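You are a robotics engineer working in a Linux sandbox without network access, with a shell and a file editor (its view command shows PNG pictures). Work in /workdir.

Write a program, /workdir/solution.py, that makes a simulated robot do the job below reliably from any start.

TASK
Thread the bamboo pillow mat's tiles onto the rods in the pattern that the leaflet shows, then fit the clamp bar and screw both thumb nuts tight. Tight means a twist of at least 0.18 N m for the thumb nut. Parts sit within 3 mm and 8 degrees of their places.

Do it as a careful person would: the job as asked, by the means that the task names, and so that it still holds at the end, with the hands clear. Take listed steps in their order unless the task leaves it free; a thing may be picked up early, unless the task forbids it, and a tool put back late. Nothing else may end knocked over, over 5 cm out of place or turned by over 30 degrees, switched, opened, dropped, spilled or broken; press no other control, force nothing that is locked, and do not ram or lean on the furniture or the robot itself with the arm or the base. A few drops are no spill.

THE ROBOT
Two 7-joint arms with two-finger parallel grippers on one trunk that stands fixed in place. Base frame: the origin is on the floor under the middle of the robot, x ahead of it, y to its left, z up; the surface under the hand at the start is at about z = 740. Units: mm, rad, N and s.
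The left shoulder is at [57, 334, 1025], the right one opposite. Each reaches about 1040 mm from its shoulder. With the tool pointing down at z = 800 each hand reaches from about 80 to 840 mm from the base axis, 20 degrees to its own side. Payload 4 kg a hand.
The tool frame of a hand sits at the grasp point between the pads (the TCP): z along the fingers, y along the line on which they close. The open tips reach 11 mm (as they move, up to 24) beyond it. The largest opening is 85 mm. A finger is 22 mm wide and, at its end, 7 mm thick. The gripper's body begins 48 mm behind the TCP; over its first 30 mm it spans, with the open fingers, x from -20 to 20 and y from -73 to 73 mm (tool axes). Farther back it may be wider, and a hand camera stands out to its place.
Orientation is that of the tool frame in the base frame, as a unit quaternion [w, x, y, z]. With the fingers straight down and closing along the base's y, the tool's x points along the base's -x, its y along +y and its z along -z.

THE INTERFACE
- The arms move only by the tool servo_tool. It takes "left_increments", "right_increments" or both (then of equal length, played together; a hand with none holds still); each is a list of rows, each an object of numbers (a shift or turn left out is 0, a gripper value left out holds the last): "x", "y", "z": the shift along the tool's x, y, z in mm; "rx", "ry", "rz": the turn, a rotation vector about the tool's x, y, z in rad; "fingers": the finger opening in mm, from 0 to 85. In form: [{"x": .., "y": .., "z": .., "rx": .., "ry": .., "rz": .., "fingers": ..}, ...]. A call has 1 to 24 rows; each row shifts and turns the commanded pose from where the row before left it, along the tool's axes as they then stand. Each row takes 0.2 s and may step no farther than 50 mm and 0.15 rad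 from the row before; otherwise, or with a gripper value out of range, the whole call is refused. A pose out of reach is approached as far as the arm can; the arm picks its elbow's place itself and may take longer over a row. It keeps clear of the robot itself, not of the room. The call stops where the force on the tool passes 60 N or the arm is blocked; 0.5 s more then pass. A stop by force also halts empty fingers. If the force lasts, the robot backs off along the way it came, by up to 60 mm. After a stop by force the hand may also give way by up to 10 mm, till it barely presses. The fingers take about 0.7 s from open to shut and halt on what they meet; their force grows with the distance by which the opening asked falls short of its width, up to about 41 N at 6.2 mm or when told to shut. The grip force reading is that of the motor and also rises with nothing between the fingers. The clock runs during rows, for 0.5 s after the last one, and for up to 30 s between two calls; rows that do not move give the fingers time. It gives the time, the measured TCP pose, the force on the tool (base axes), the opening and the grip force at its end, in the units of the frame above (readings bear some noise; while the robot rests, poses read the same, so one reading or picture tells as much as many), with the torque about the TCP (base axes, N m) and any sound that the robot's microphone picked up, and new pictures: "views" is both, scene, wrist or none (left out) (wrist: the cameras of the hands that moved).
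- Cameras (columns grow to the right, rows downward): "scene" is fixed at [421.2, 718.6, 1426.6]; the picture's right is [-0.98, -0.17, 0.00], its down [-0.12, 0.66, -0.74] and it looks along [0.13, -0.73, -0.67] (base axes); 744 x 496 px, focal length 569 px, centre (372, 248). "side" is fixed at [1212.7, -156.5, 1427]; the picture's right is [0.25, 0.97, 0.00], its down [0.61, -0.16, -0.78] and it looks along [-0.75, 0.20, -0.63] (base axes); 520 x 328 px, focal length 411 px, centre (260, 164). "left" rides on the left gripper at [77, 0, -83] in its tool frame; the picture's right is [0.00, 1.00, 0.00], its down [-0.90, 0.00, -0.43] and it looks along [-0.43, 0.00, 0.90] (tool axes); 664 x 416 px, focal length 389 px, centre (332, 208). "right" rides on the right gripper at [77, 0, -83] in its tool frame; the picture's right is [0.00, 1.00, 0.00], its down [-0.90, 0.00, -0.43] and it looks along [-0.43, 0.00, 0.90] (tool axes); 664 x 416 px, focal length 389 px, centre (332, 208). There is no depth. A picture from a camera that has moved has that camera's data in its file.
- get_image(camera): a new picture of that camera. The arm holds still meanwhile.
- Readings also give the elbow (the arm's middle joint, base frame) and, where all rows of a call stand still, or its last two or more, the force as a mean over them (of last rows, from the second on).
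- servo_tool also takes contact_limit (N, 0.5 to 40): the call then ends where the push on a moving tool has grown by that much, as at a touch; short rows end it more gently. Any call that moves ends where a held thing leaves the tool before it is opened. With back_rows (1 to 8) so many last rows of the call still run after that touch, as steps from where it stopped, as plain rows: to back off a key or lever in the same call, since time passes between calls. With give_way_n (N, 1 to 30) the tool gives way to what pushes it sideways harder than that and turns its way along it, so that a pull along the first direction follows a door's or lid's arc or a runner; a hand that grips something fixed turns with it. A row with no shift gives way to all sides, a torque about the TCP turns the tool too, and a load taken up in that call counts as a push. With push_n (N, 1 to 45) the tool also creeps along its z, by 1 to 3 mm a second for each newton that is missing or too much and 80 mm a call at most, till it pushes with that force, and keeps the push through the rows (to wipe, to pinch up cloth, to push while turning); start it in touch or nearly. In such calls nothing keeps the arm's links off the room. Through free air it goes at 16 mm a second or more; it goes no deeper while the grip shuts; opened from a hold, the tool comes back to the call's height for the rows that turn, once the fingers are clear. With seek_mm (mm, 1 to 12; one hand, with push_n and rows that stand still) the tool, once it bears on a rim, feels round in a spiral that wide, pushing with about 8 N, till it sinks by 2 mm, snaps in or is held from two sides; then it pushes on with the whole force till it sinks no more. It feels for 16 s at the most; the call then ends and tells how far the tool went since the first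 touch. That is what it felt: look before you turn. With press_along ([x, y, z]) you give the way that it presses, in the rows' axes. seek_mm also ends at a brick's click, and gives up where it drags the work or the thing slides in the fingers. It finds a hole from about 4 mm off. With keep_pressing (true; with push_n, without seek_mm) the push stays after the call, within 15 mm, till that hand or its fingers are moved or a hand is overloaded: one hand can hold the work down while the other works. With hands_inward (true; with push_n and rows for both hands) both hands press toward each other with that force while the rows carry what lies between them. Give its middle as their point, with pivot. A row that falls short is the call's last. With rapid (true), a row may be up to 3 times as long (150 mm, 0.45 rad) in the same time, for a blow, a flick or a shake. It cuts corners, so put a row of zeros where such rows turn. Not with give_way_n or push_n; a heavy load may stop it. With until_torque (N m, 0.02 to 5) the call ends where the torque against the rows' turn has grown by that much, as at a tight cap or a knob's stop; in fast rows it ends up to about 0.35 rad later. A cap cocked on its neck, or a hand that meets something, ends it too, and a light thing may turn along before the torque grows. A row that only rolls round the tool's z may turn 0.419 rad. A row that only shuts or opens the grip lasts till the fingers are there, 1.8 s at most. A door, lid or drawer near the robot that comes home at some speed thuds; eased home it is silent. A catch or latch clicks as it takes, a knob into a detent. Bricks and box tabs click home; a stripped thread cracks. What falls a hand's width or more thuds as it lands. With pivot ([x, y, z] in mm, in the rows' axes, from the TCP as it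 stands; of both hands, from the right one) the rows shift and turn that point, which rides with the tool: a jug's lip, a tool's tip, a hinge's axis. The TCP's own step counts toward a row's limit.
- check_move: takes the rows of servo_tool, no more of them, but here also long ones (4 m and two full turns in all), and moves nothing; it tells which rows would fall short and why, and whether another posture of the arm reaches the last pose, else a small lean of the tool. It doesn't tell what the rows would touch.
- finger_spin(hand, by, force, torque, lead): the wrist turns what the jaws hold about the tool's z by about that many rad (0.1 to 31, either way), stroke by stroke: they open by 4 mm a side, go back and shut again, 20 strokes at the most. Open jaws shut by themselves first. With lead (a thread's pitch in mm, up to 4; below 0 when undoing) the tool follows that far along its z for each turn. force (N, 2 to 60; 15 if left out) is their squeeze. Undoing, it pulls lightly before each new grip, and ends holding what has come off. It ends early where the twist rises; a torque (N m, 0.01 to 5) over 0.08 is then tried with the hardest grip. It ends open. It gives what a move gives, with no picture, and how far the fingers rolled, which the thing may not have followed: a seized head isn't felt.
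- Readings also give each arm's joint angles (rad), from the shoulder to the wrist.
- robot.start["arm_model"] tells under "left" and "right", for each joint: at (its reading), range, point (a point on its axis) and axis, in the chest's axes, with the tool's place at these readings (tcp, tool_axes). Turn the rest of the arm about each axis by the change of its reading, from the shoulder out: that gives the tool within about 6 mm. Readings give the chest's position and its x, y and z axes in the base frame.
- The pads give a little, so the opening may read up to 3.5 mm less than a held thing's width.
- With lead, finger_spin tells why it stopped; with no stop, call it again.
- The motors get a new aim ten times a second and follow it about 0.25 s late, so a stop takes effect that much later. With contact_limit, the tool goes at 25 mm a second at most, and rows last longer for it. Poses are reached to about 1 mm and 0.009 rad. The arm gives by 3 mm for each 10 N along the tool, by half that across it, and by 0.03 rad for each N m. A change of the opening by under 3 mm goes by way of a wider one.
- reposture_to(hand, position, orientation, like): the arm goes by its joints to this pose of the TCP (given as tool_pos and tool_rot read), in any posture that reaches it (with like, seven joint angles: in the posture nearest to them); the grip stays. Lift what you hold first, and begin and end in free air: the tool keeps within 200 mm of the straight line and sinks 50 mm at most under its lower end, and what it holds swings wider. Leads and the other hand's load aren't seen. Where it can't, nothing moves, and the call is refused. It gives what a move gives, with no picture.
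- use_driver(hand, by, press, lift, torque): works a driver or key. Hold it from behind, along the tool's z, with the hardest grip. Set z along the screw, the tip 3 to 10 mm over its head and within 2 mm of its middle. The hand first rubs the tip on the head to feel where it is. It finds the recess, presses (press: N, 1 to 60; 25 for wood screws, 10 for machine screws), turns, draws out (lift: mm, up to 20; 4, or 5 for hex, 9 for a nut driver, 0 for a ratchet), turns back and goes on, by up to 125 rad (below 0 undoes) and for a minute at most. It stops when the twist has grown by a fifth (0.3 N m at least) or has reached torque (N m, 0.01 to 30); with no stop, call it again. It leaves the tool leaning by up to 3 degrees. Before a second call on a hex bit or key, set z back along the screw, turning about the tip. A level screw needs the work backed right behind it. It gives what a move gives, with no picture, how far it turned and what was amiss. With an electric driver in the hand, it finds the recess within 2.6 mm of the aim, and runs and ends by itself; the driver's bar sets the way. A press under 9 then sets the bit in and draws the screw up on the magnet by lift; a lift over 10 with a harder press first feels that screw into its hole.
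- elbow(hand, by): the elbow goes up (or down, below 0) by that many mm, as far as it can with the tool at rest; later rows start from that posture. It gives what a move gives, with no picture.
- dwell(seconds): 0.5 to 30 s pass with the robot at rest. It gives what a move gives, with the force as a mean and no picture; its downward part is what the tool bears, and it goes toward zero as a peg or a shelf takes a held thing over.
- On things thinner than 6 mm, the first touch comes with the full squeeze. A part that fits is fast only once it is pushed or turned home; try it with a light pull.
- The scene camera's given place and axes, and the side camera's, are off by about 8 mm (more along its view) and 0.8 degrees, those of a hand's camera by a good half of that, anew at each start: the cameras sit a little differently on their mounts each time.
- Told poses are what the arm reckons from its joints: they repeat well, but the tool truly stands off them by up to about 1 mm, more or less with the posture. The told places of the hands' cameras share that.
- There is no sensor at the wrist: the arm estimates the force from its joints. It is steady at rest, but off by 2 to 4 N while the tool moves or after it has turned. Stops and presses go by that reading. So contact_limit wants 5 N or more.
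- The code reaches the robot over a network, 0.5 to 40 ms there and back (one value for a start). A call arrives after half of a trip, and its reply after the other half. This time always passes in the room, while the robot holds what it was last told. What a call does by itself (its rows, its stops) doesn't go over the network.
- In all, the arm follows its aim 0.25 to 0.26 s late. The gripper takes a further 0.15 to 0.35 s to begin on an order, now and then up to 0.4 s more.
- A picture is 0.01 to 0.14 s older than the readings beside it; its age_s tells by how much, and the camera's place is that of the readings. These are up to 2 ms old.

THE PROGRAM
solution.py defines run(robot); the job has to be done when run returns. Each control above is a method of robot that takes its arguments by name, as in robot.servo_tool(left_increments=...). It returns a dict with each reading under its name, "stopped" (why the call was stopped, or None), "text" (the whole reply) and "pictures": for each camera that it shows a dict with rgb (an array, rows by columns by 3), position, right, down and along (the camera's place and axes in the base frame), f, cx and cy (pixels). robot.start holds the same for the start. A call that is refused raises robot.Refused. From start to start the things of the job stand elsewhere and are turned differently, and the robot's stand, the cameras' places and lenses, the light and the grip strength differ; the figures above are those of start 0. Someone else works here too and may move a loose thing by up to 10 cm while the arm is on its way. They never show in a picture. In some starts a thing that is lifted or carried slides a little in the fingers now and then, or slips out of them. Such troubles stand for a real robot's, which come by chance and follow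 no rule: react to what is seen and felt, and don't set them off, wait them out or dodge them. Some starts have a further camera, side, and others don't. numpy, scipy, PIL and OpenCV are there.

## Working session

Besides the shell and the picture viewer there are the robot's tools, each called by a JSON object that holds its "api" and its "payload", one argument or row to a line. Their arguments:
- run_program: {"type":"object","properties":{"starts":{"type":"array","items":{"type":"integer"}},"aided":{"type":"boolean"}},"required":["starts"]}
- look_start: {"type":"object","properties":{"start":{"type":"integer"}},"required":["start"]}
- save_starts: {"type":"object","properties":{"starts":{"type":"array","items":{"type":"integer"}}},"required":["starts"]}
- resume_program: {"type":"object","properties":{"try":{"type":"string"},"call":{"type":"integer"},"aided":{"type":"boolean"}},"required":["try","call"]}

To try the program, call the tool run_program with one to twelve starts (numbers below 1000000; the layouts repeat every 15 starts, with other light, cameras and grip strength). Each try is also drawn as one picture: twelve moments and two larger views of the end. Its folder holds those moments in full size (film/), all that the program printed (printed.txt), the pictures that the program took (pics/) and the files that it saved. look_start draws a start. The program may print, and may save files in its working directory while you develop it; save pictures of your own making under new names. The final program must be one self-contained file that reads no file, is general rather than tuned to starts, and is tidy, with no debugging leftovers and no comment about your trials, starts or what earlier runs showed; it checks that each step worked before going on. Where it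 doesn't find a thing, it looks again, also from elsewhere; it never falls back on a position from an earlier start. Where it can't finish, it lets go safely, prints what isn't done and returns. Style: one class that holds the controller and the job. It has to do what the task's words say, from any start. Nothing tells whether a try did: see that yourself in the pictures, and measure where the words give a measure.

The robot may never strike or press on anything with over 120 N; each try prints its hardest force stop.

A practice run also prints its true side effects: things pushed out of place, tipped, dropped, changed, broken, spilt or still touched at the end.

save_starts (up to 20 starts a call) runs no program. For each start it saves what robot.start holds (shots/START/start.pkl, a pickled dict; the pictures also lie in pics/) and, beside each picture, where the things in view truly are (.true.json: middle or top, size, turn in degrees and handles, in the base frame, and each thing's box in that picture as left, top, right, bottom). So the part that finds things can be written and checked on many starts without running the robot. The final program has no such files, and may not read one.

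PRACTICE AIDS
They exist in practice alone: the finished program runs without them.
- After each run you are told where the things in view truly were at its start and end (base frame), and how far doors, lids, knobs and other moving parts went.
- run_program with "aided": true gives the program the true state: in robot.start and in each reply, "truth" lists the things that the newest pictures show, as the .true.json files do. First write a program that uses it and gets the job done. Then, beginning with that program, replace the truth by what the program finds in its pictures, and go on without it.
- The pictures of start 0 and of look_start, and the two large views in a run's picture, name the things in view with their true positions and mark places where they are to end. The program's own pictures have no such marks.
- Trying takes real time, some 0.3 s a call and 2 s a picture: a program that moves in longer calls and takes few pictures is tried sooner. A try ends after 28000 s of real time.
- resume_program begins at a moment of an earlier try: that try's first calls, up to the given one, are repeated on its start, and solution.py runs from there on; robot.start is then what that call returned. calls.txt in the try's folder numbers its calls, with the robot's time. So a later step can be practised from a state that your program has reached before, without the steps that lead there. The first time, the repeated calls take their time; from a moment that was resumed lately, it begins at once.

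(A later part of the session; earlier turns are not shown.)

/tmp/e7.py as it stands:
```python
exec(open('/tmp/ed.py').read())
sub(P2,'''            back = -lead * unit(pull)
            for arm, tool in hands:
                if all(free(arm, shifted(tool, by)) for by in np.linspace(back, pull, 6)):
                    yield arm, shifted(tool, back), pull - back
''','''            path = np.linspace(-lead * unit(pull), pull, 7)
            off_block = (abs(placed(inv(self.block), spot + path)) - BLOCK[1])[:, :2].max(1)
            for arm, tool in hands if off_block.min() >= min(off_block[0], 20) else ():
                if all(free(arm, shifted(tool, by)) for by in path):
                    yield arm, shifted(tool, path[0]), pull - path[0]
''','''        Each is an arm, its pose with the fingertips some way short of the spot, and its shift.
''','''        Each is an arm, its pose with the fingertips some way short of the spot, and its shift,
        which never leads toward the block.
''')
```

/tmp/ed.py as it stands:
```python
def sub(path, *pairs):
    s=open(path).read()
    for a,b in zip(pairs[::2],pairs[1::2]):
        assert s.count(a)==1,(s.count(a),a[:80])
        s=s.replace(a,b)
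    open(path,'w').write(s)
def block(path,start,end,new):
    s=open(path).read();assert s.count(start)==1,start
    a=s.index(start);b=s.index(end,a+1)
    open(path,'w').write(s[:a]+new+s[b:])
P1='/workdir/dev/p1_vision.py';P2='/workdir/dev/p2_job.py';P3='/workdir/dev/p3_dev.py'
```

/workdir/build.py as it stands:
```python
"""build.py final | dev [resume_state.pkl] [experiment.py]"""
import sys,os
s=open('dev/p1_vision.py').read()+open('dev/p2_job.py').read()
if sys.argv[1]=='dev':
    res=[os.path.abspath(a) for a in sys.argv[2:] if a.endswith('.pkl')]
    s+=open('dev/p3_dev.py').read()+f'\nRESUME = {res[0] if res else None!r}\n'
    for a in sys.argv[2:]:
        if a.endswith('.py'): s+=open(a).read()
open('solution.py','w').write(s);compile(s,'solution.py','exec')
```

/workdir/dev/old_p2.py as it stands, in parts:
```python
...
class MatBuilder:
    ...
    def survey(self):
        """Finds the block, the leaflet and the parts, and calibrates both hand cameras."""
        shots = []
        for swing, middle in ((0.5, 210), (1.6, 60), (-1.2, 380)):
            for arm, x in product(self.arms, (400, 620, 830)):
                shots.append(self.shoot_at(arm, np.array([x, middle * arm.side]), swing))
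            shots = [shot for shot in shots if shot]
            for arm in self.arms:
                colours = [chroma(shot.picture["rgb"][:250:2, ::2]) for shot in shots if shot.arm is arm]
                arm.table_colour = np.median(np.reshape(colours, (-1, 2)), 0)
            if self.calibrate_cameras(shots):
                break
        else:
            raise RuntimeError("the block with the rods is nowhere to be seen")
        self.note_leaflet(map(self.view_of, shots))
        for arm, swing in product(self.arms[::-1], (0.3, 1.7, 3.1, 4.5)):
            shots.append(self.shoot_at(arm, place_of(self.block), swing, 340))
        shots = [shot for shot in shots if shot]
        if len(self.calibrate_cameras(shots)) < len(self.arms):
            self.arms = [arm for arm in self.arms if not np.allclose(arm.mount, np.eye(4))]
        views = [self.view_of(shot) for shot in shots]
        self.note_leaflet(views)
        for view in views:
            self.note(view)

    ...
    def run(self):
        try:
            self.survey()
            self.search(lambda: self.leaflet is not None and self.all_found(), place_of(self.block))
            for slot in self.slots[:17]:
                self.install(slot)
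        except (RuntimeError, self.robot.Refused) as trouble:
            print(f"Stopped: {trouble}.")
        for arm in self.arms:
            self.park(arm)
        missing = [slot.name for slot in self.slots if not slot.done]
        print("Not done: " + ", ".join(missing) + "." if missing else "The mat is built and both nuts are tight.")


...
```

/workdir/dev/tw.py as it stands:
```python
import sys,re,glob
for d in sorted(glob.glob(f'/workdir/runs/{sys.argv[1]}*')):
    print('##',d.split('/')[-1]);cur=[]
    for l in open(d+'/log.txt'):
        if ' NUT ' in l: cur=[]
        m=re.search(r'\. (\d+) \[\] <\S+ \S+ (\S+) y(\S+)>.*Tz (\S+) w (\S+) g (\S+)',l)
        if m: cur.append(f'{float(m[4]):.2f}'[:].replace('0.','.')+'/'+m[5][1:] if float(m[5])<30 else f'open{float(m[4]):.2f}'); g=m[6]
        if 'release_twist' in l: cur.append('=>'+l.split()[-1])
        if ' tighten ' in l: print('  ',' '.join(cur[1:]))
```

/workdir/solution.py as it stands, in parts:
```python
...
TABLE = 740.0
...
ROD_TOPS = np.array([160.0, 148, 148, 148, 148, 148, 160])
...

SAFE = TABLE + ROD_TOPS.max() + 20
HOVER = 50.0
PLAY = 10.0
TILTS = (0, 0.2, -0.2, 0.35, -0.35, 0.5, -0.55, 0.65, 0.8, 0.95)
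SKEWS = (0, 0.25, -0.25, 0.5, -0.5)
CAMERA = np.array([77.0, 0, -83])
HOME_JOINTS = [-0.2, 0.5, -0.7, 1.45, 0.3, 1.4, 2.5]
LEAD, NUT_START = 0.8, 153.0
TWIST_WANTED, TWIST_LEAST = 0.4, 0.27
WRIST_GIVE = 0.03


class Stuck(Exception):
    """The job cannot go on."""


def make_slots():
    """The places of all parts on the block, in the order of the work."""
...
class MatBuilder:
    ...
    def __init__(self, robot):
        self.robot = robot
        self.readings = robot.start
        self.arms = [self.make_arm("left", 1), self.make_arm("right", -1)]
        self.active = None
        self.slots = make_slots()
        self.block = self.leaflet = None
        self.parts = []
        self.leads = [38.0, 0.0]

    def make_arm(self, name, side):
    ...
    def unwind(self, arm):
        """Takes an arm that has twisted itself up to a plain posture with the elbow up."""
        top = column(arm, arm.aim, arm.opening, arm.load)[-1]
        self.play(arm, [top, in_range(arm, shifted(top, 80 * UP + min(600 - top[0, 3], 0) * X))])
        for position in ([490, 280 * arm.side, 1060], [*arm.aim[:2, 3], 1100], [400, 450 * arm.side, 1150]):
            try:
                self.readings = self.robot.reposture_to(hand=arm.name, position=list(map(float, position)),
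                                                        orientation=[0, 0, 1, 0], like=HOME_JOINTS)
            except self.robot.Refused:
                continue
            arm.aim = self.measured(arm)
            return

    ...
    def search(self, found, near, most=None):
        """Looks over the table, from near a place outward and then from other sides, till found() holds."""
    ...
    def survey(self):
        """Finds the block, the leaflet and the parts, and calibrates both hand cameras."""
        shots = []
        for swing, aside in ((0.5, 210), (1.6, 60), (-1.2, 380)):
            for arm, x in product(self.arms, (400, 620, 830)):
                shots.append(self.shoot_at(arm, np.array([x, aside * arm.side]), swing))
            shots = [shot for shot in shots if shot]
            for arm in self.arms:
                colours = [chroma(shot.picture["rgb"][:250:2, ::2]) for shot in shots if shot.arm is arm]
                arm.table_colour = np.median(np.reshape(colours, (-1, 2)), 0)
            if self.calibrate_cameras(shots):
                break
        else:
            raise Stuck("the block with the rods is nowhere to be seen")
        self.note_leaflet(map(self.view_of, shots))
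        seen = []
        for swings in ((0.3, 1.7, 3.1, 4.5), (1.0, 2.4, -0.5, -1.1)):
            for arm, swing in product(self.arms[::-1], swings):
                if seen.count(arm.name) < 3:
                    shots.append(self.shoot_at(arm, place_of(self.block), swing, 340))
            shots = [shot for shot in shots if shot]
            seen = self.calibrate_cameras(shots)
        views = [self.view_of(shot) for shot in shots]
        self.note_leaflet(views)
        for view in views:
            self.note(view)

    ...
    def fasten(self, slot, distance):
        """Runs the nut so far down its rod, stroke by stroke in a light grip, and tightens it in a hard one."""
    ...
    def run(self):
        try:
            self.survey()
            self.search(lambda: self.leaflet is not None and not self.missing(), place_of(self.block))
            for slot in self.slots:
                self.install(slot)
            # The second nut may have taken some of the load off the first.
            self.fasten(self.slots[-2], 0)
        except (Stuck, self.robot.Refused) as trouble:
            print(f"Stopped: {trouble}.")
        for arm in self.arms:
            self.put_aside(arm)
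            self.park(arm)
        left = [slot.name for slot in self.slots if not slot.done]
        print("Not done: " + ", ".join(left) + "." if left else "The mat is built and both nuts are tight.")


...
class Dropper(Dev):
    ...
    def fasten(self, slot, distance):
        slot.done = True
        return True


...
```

View /workdir/v/a.png

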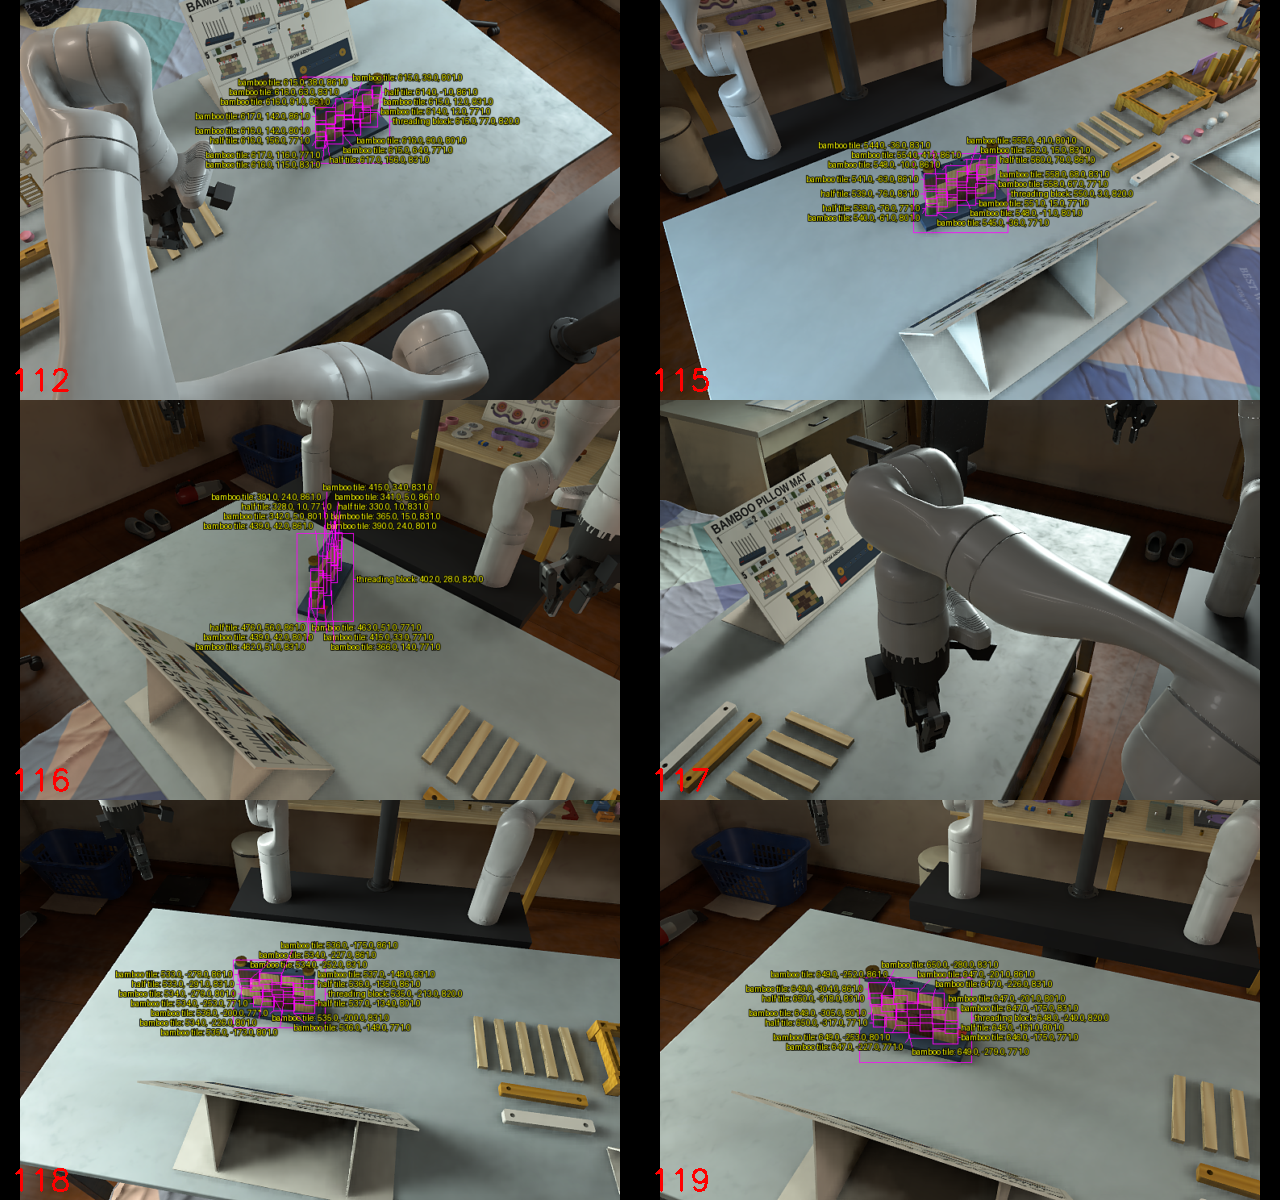

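```bash
cd /workdir && ls runs/019_start109/pics | head -6; python3 -c "
import cv2;print(cv2.imread('runs/019_start109/film/11_1078s.png').shape)"; cat runs/019_start109/pics/$(ls runs/019_start109/pics | grep json | tail -1); tail -5 runs/019_start109/calls.txt | cut -c1-200; ls shots/4 shots/4/pics; cat dev/lib.py | head -60
```

```text
000_left.json
000_left.png
000_right.json
000_right.png
000_scene.json
000_scene.png
(400, 640, 3)
{"position": [477.4, 102.4, 1027.0], "right": [-0.2587, 0.9659, -0.0027], "down": [0.874, 0.2352, 0.4251], "along": [0.4113, 0.1076, -0.9051], "f": 388.7, "cx": 332.0, "cy": 208.0, "age_s": 0.033}473 1070.3 s servo_tool
474 1071.4 s servo_tool
475 1072.2 s servo_tool
476 1073.1 s servo_tool
477 1077.5 s servo_tool
shots/4:
pics
start.pkl

shots/4/pics:
000_left.json
000_left.png
000_left.true.json
000_right.json
000_right.png
000_right.true.json
000_scene.json
000_scene.png
000_scene.true.json
000_side.json
000_side.png
000_side.true.json
import pickle,json,glob,sys,time
exec(open('/workdir/dev/p1_vision.py').read()+open('/workdir/dev/p2_job.py').read())
np.set_printoptions(suppress=True,precision=1,linewidth=170)
def rundir(r): return sorted(glob.glob(f'/workdir/runs/{r}*'),key=len)[0] if not r.startswith('/') else r
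def shots(r):
    S=pickle.load(open(rundir(r)+'/shots.pkl','rb'))
    N=sorted(int(f.split('/')[-1].split('_')[0]) for h in('left','right') for f in glob.glob(rundir(r)+f'/pics/*_{h}.png'))
    for e,k in zip(S[::-1],N[::-1]): e['k']=k
    return S
def picture(r,n,name):
    b=f'{rundir(r)}/pics/{n:03d}_{name}';p=json.load(open(b+'.json'));p['rgb']=cv2.imread(b+'.png')[...,::-1].copy();return p
def job_of(e):
    j=MatBuilder.__new__(MatBuilder);vars(j).update(pickle.loads(e['state']))
    arm=[a for a in j.arms if a.name==e['name']][0];q=Rotation.from_matrix(e['tool'][:3,:3]).as_quat()
    j.readings={arm.name+'_tool_pos':place_of(e['tool']),arm.name+'_tool_rot':q[[3,0,1,2]],arm.name+'_width':e['width']}
    return j,arm
def shot_of(r,e,arm): return Record(arm=arm,picture=picture(r,e['k'],e['name']),tool=e['tool'],width=e['width'])
def draw(v,fits=(),bodies=(),zoom=1,gamma=.75):
    im=(255*(v.rgb/255)**gamma*(0.7+0.3*v.clear[...,None])).astype(np.uint8);im=np.ascontiguousarray(cv2.resize(im,None,fx=zoom,fy=zoom,interpolation=cv2.INTER_CUBIC))
    for ff in fits:
        er=misfit(v,ff.matches,ff.pose,ff.pose)[0]
        for p,r,w in zip(project(v,placed(ff.pose,ff.matches.points)),er,ff.matches.weights):
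            cv2.circle(im,tuple((((p+.5)*zoom-.5)*16).astype(int)),12,(0,255,0) if abs(r)<.9 and w>.2 else (255,0,0),-1,shift=4)
    for b in bodies: cv2.polylines(im,[(((silhouette(v,b)+.5)*zoom-.5)*16).astype(np.int32)],True,(255,0,255),shift=4)
    return im
def sheet(ims,cols,name='a'):
    ims=list(ims)
    while len(ims)%cols: ims.append(ims[0]*0)
    cv2.imwrite(f'/workdir/v/{name}.png',np.vstack([np.hstack(ims[i:i+cols]) for i in range(0,len(ims),cols)])[...,::-1])
def top_view(j,extra=()):
    im=np.full((1000,1300,3),235,np.uint8);P=lambda p:np.c_[650-p[:,1],1150-p[:,0]].astype(np.int32)
    for p in P(j.leaflet_points()): cv2.circle(im,tuple(map(int,p)),1,(0,0,0),-1)
    cv2.fillConvexPoly(im,cv2.convexHull(P(placed(j.block,grid(*BLOCK)))),(80,100,200))
    col=dict(light=(220,190,100),dark=(120,70,40),green=(50,160,50),bar=(60,60,255),nut=(230,200,0))
    for q in j.parts: cv2.fillConvexPoly(im,cv2.convexHull(P(placed(q.pose,body(q.kind)))),col[q.kind])
    for a in j.arms: cv2.circle(im,tuple(map(int,P(a.shoulder[None])[0])),715,(200,0,0),1)
    return im
def state(R,n):
    j=MatBuilder.__new__(MatBuilder);vars(j).update(pickle.load(open(f'{rundir(R)}/state{n}.pkl','rb')));return j
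```

```bash
cd /workdir && cat > dev/ends.py <<'EOF'
"""mat seen from the side in the run's last side view and in the last scene frame; red-mark end on the left"""
import sys,glob,cv2,json,numpy as np
B={0:(529,65,-95),1:(541,-38,-88),2:(513,-65,-5),3:(589,-62,-171),4:(550,45,-90),5:(556,-28,-87),6:(726,104,163),7:(615,77,89),8:(581,17,-87),9:(643,7,-93),10:(549,3,-98),11:(403,28,-159),12:(681,36,-91),13:(535,-213,-91),14:(648,-240,-88)}
def proj(c,P):
    d=P-np.array(c['position']);z=d@c['along']
    return np.stack([d@c['right']/z*c['f']+c['cx'],d@c['down']/z*c['f']+c['cy']],-1),z
ims=[]
for d in sorted(glob.glob(f'/workdir/runs/{sys.argv[1]}*')):
    s=int(d.split('start')[-1]);x,y,a=B[s%15];a=np.radians(a);ex=np.array([np.cos(a),np.sin(a),0]);ey=np.array([-ex[1],ex[0],0]);o=np.array([x,y,740.])
    u,v=np.meshgrid(np.arange(-120,120,.75),np.arange(180,-15,-.75))
    face=lambda c:o+u[...,None]*ex+v[...,None]*[0,0,1]+6.5*np.sign((c['position']-o)@ey)*ey
    js=sorted((f for f in glob.glob(d+'/pics/*.json') if 'left' in f or 'right' in f),key=lambda f:int(f.split('/')[-1].split('_')[0]))
    best=np.zeros(u.shape+(3,),np.uint8)
    for f in js[::-1]:
        c=json.load(open(f));p,z=proj(c,face(c));q=p[60:220,40:280]
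        e=c['position']-(o+[0,0,80])
        if z.min()>30 and abs(e@ey)/np.linalg.norm(e)>.33 and ((q>0)&(q<[664,330])).all(-1).mean()>.8:
            best=cv2.remap(cv2.imread(f[:-4]+'png'),*(p-.5).astype(np.float32).transpose(2,0,1),cv2.INTER_CUBIC);break
    c=json.load(open(d+'/pics/000_scene.json'));fr=cv2.imread(sorted(glob.glob(d+'/film/*.png'))[-1])
    k=min(400/(2*c['cy']),640/(2*c['cx']));p=(proj(c,o+[0,0,80])[0]-[c['cx'],c['cy']])*k+[320,200]
    crop=cv2.resize(cv2.getRectSubPix(fr,(128,104),tuple(map(float,p))),(320,260),interpolation=cv2.INTER_CUBIC)
    im=(255*(np.hstack([best,crop])/255)**.7).astype(np.uint8).copy()
    cv2.putText(im,str(s),(5,25),0,.8,(0,0,255),2);ims.append(im)
while len(ims)%2: ims.append(0*ims[0])
cv2.imwrite('/workdir/v/a.png',np.vstack([np.hstack(ims[i:i+2]) for i in range(0,len(ims),2)]))
EOF
python3 dev/ends.py 019
```

```text
(no output)
```

View /workdir/v/a.png

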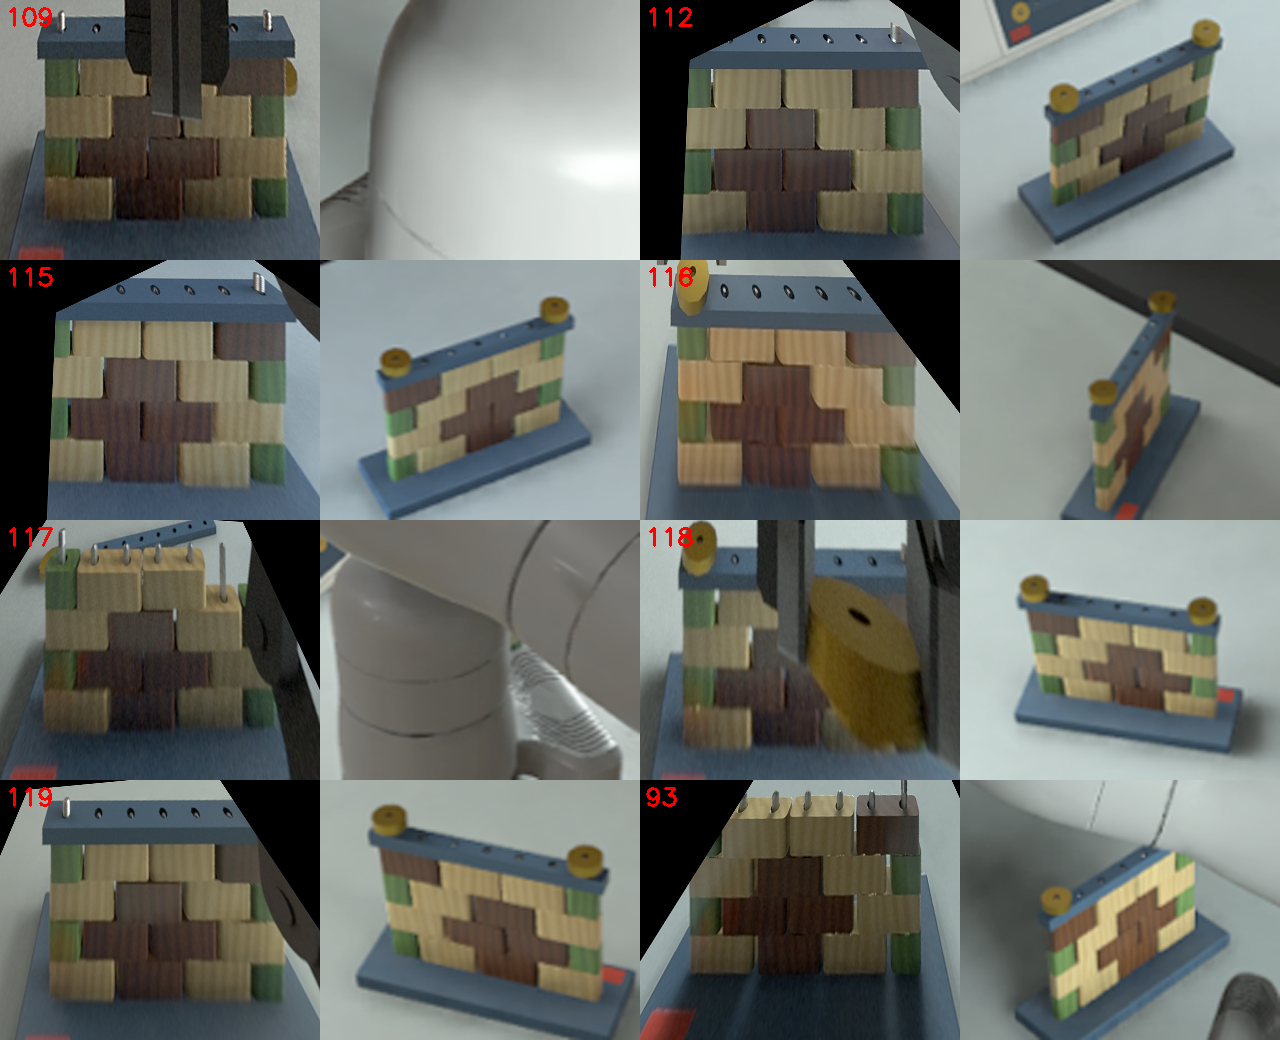

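```bash
cd /workdir && cat > /tmp/e2.py <<'EOF'
exec(open('/tmp/ed.py').read())
sub(P2,
'''            # The second nut may have taken some of the load off the first.
            self.fasten(self.slots[-2], 0)
''','''            # Each nut is tried once more, as tightening one can take load off the other.
            for slot in self.slots[-2:]:
                self.fasten(slot, 0)
''',
'''class Stuck(Exception):
    """The job cannot go on."""


''','',
'''SAFE = TABLE + ROD_TOPS.max() + 20
HOVER = 50.0
PLAY = 10.0
TILTS = (0, 0.2, -0.2, 0.35, -0.35, 0.5, -0.55, 0.65, 0.8, 0.95)
SKEWS = (0, 0.25, -0.25, 0.5, -0.5)
CAMERA = np.array([77.0, 0, -83])
HOME_JOINTS = [-0.2, 0.5, -0.7, 1.45, 0.3, 1.4, 2.5]
LEAD, NUT_START = 0.8, 153.0
TWIST_WANTED, TWIST_LEAST = 0.4, 0.27
WRIST_GIVE = 0.03
''','''SAFE = TABLE + ROD_TOPS.max() + 20  # the height of travel
HOVER = 50.0                        # how far above a part the hand stops to look
PLAY = 10.0                         # how much wider than a part the fingers open
TILTS = (0, 0.2, -0.2, 0.35, -0.35, 0.5, -0.55, 0.65, 0.8, 0.95)
SKEWS = (0, 0.25, -0.25, 0.5, -0.5)
CAMERA = np.array([77.0, 0, -83])
ELBOW_UP = [-0.2, 0.5, -0.7, 1.45, 0.3, 1.4, 2.5]

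LEAD = 0.8                          # the pitch of the nuts' thread
NUT_START = 153.0                   # the height over the table at which a nut meets its thread
TWIST_WANTED = 0.4                  # N m
TWIST_LEAST = 0.27                  # N m: the 0.18 asked for, and a margin for the readings' noise
WRIST_GIVE = 0.03                   # rad for each N m
''',
'like=HOME_JOINTS','like=ELBOW_UP',
'''        self.leads = [38.0, 0.0]
''','''        self.leads = [38.0, 0.0]  # how far behind a part a drag begins, in turn
''',
'except (Stuck, self.robot.Refused) as trouble','except (RuntimeError, self.robot.Refused) as trouble')
s=open(P2).read().replace('raise Stuck(','raise RuntimeError(');open(P2,'w').write(s)
EOF
python3 /tmp/e2.py && python3 build.py final && cat > dev/lint.py <<'EOF'
import ast,re,builtins
s=open('/workdir/solution.py').read();t=ast.parse(s)
print(len(s.splitlines()),'lines; longest',max(map(len,s.splitlines())))
defs=[n.name for n in ast.walk(t) if isinstance(n,(ast.FunctionDef,ast.ClassDef))]
defs+=[x.id for n in t.body if isinstance(n,ast.Assign) for tg in n.targets for x in ast.walk(tg) if isinstance(x,ast.Name)]
defs+=[a.asname or a.name for n in t.body if isinstance(n,(ast.Import,ast.ImportFrom)) for a in n.names]
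used={n.id for n in ast.walk(t) if isinstance(n,ast.Name) and isinstance(n.ctx,ast.Load)}|{n.attr for n in ast.walk(t) if isinstance(n,ast.Attribute)}
print('unused',[d for d in defs if d not in used])
stored={n.id for n in ast.walk(t) if isinstance(n,ast.Name) and isinstance(n.ctx,ast.Store)}|{n.arg for n in ast.walk(t) if isinstance(n,ast.arg)}|{n.name for n in ast.walk(t) if isinstance(n,ast.ExceptHandler)}
print('undefined',{n.id for n in ast.walk(t) if isinstance(n,ast.Name)}-stored-set(defs)-set(dir(builtins)))
for f in ast.walk(t):
    if isinstance(f,ast.FunctionDef):
        st={n.id for n in ast.walk(f) if isinstance(n,ast.Name) and isinstance(n.ctx,ast.Store)}|{a.arg for a in f.args.args}
        ld={n.id for n in ast.walk(f) if isinstance(n,ast.Name) and isinstance(n.ctx,ast.Load)}
        if st-ld-{'_','self'}: print(f.name,st-ld-{'_','self'})
meths={n.name for c in t.body if isinstance(c,ast.ClassDef) for n in c.body if isinstance(n,ast.FunctionDef)}
attrs={n.attr for n in ast.walk(t) if isinstance(n,ast.Attribute) and isinstance(n.value,ast.Name) and n.value.id=='self' and isinstance(n.ctx,ast.Store)}
print('self?',{n.attr for n in ast.walk(t) if isinstance(n,ast.Attribute) and isinstance(n.value,ast.Name) and n.value.id=='self'}-meths-attrs)
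print([ (i+1,l) for i,l in enumerate(s.splitlines()) if len(l)>120 or re.search(r'open\(|pickle|truth|print\(|TODO',l)])
EOF
python3 dev/lint.py; grep -n Stuck dev/*.py | head
```

```text
1638 lines; longest 118
unused ['__init__']
undefined set()
self? set()
[(1629, '            print(f"Stopped: {trouble}.")'), (1634, '        print("Not done: " + ", ".join(left) + "." if left else "The mat is built and both nuts are tight.")')]
```

```bash
cd /workdir && python3 - <<'EOF'
exec(open('/tmp/ed.py').read())
sub(P2,'''                self.fasten(slot, 0)
''','''                slot.done = self.fasten(slot, 0)
''')
EOF
python3 build.py dev dev/e7.py && cp dev/p2_job.py bak/p2_020.py
```

```text
(no output)
```

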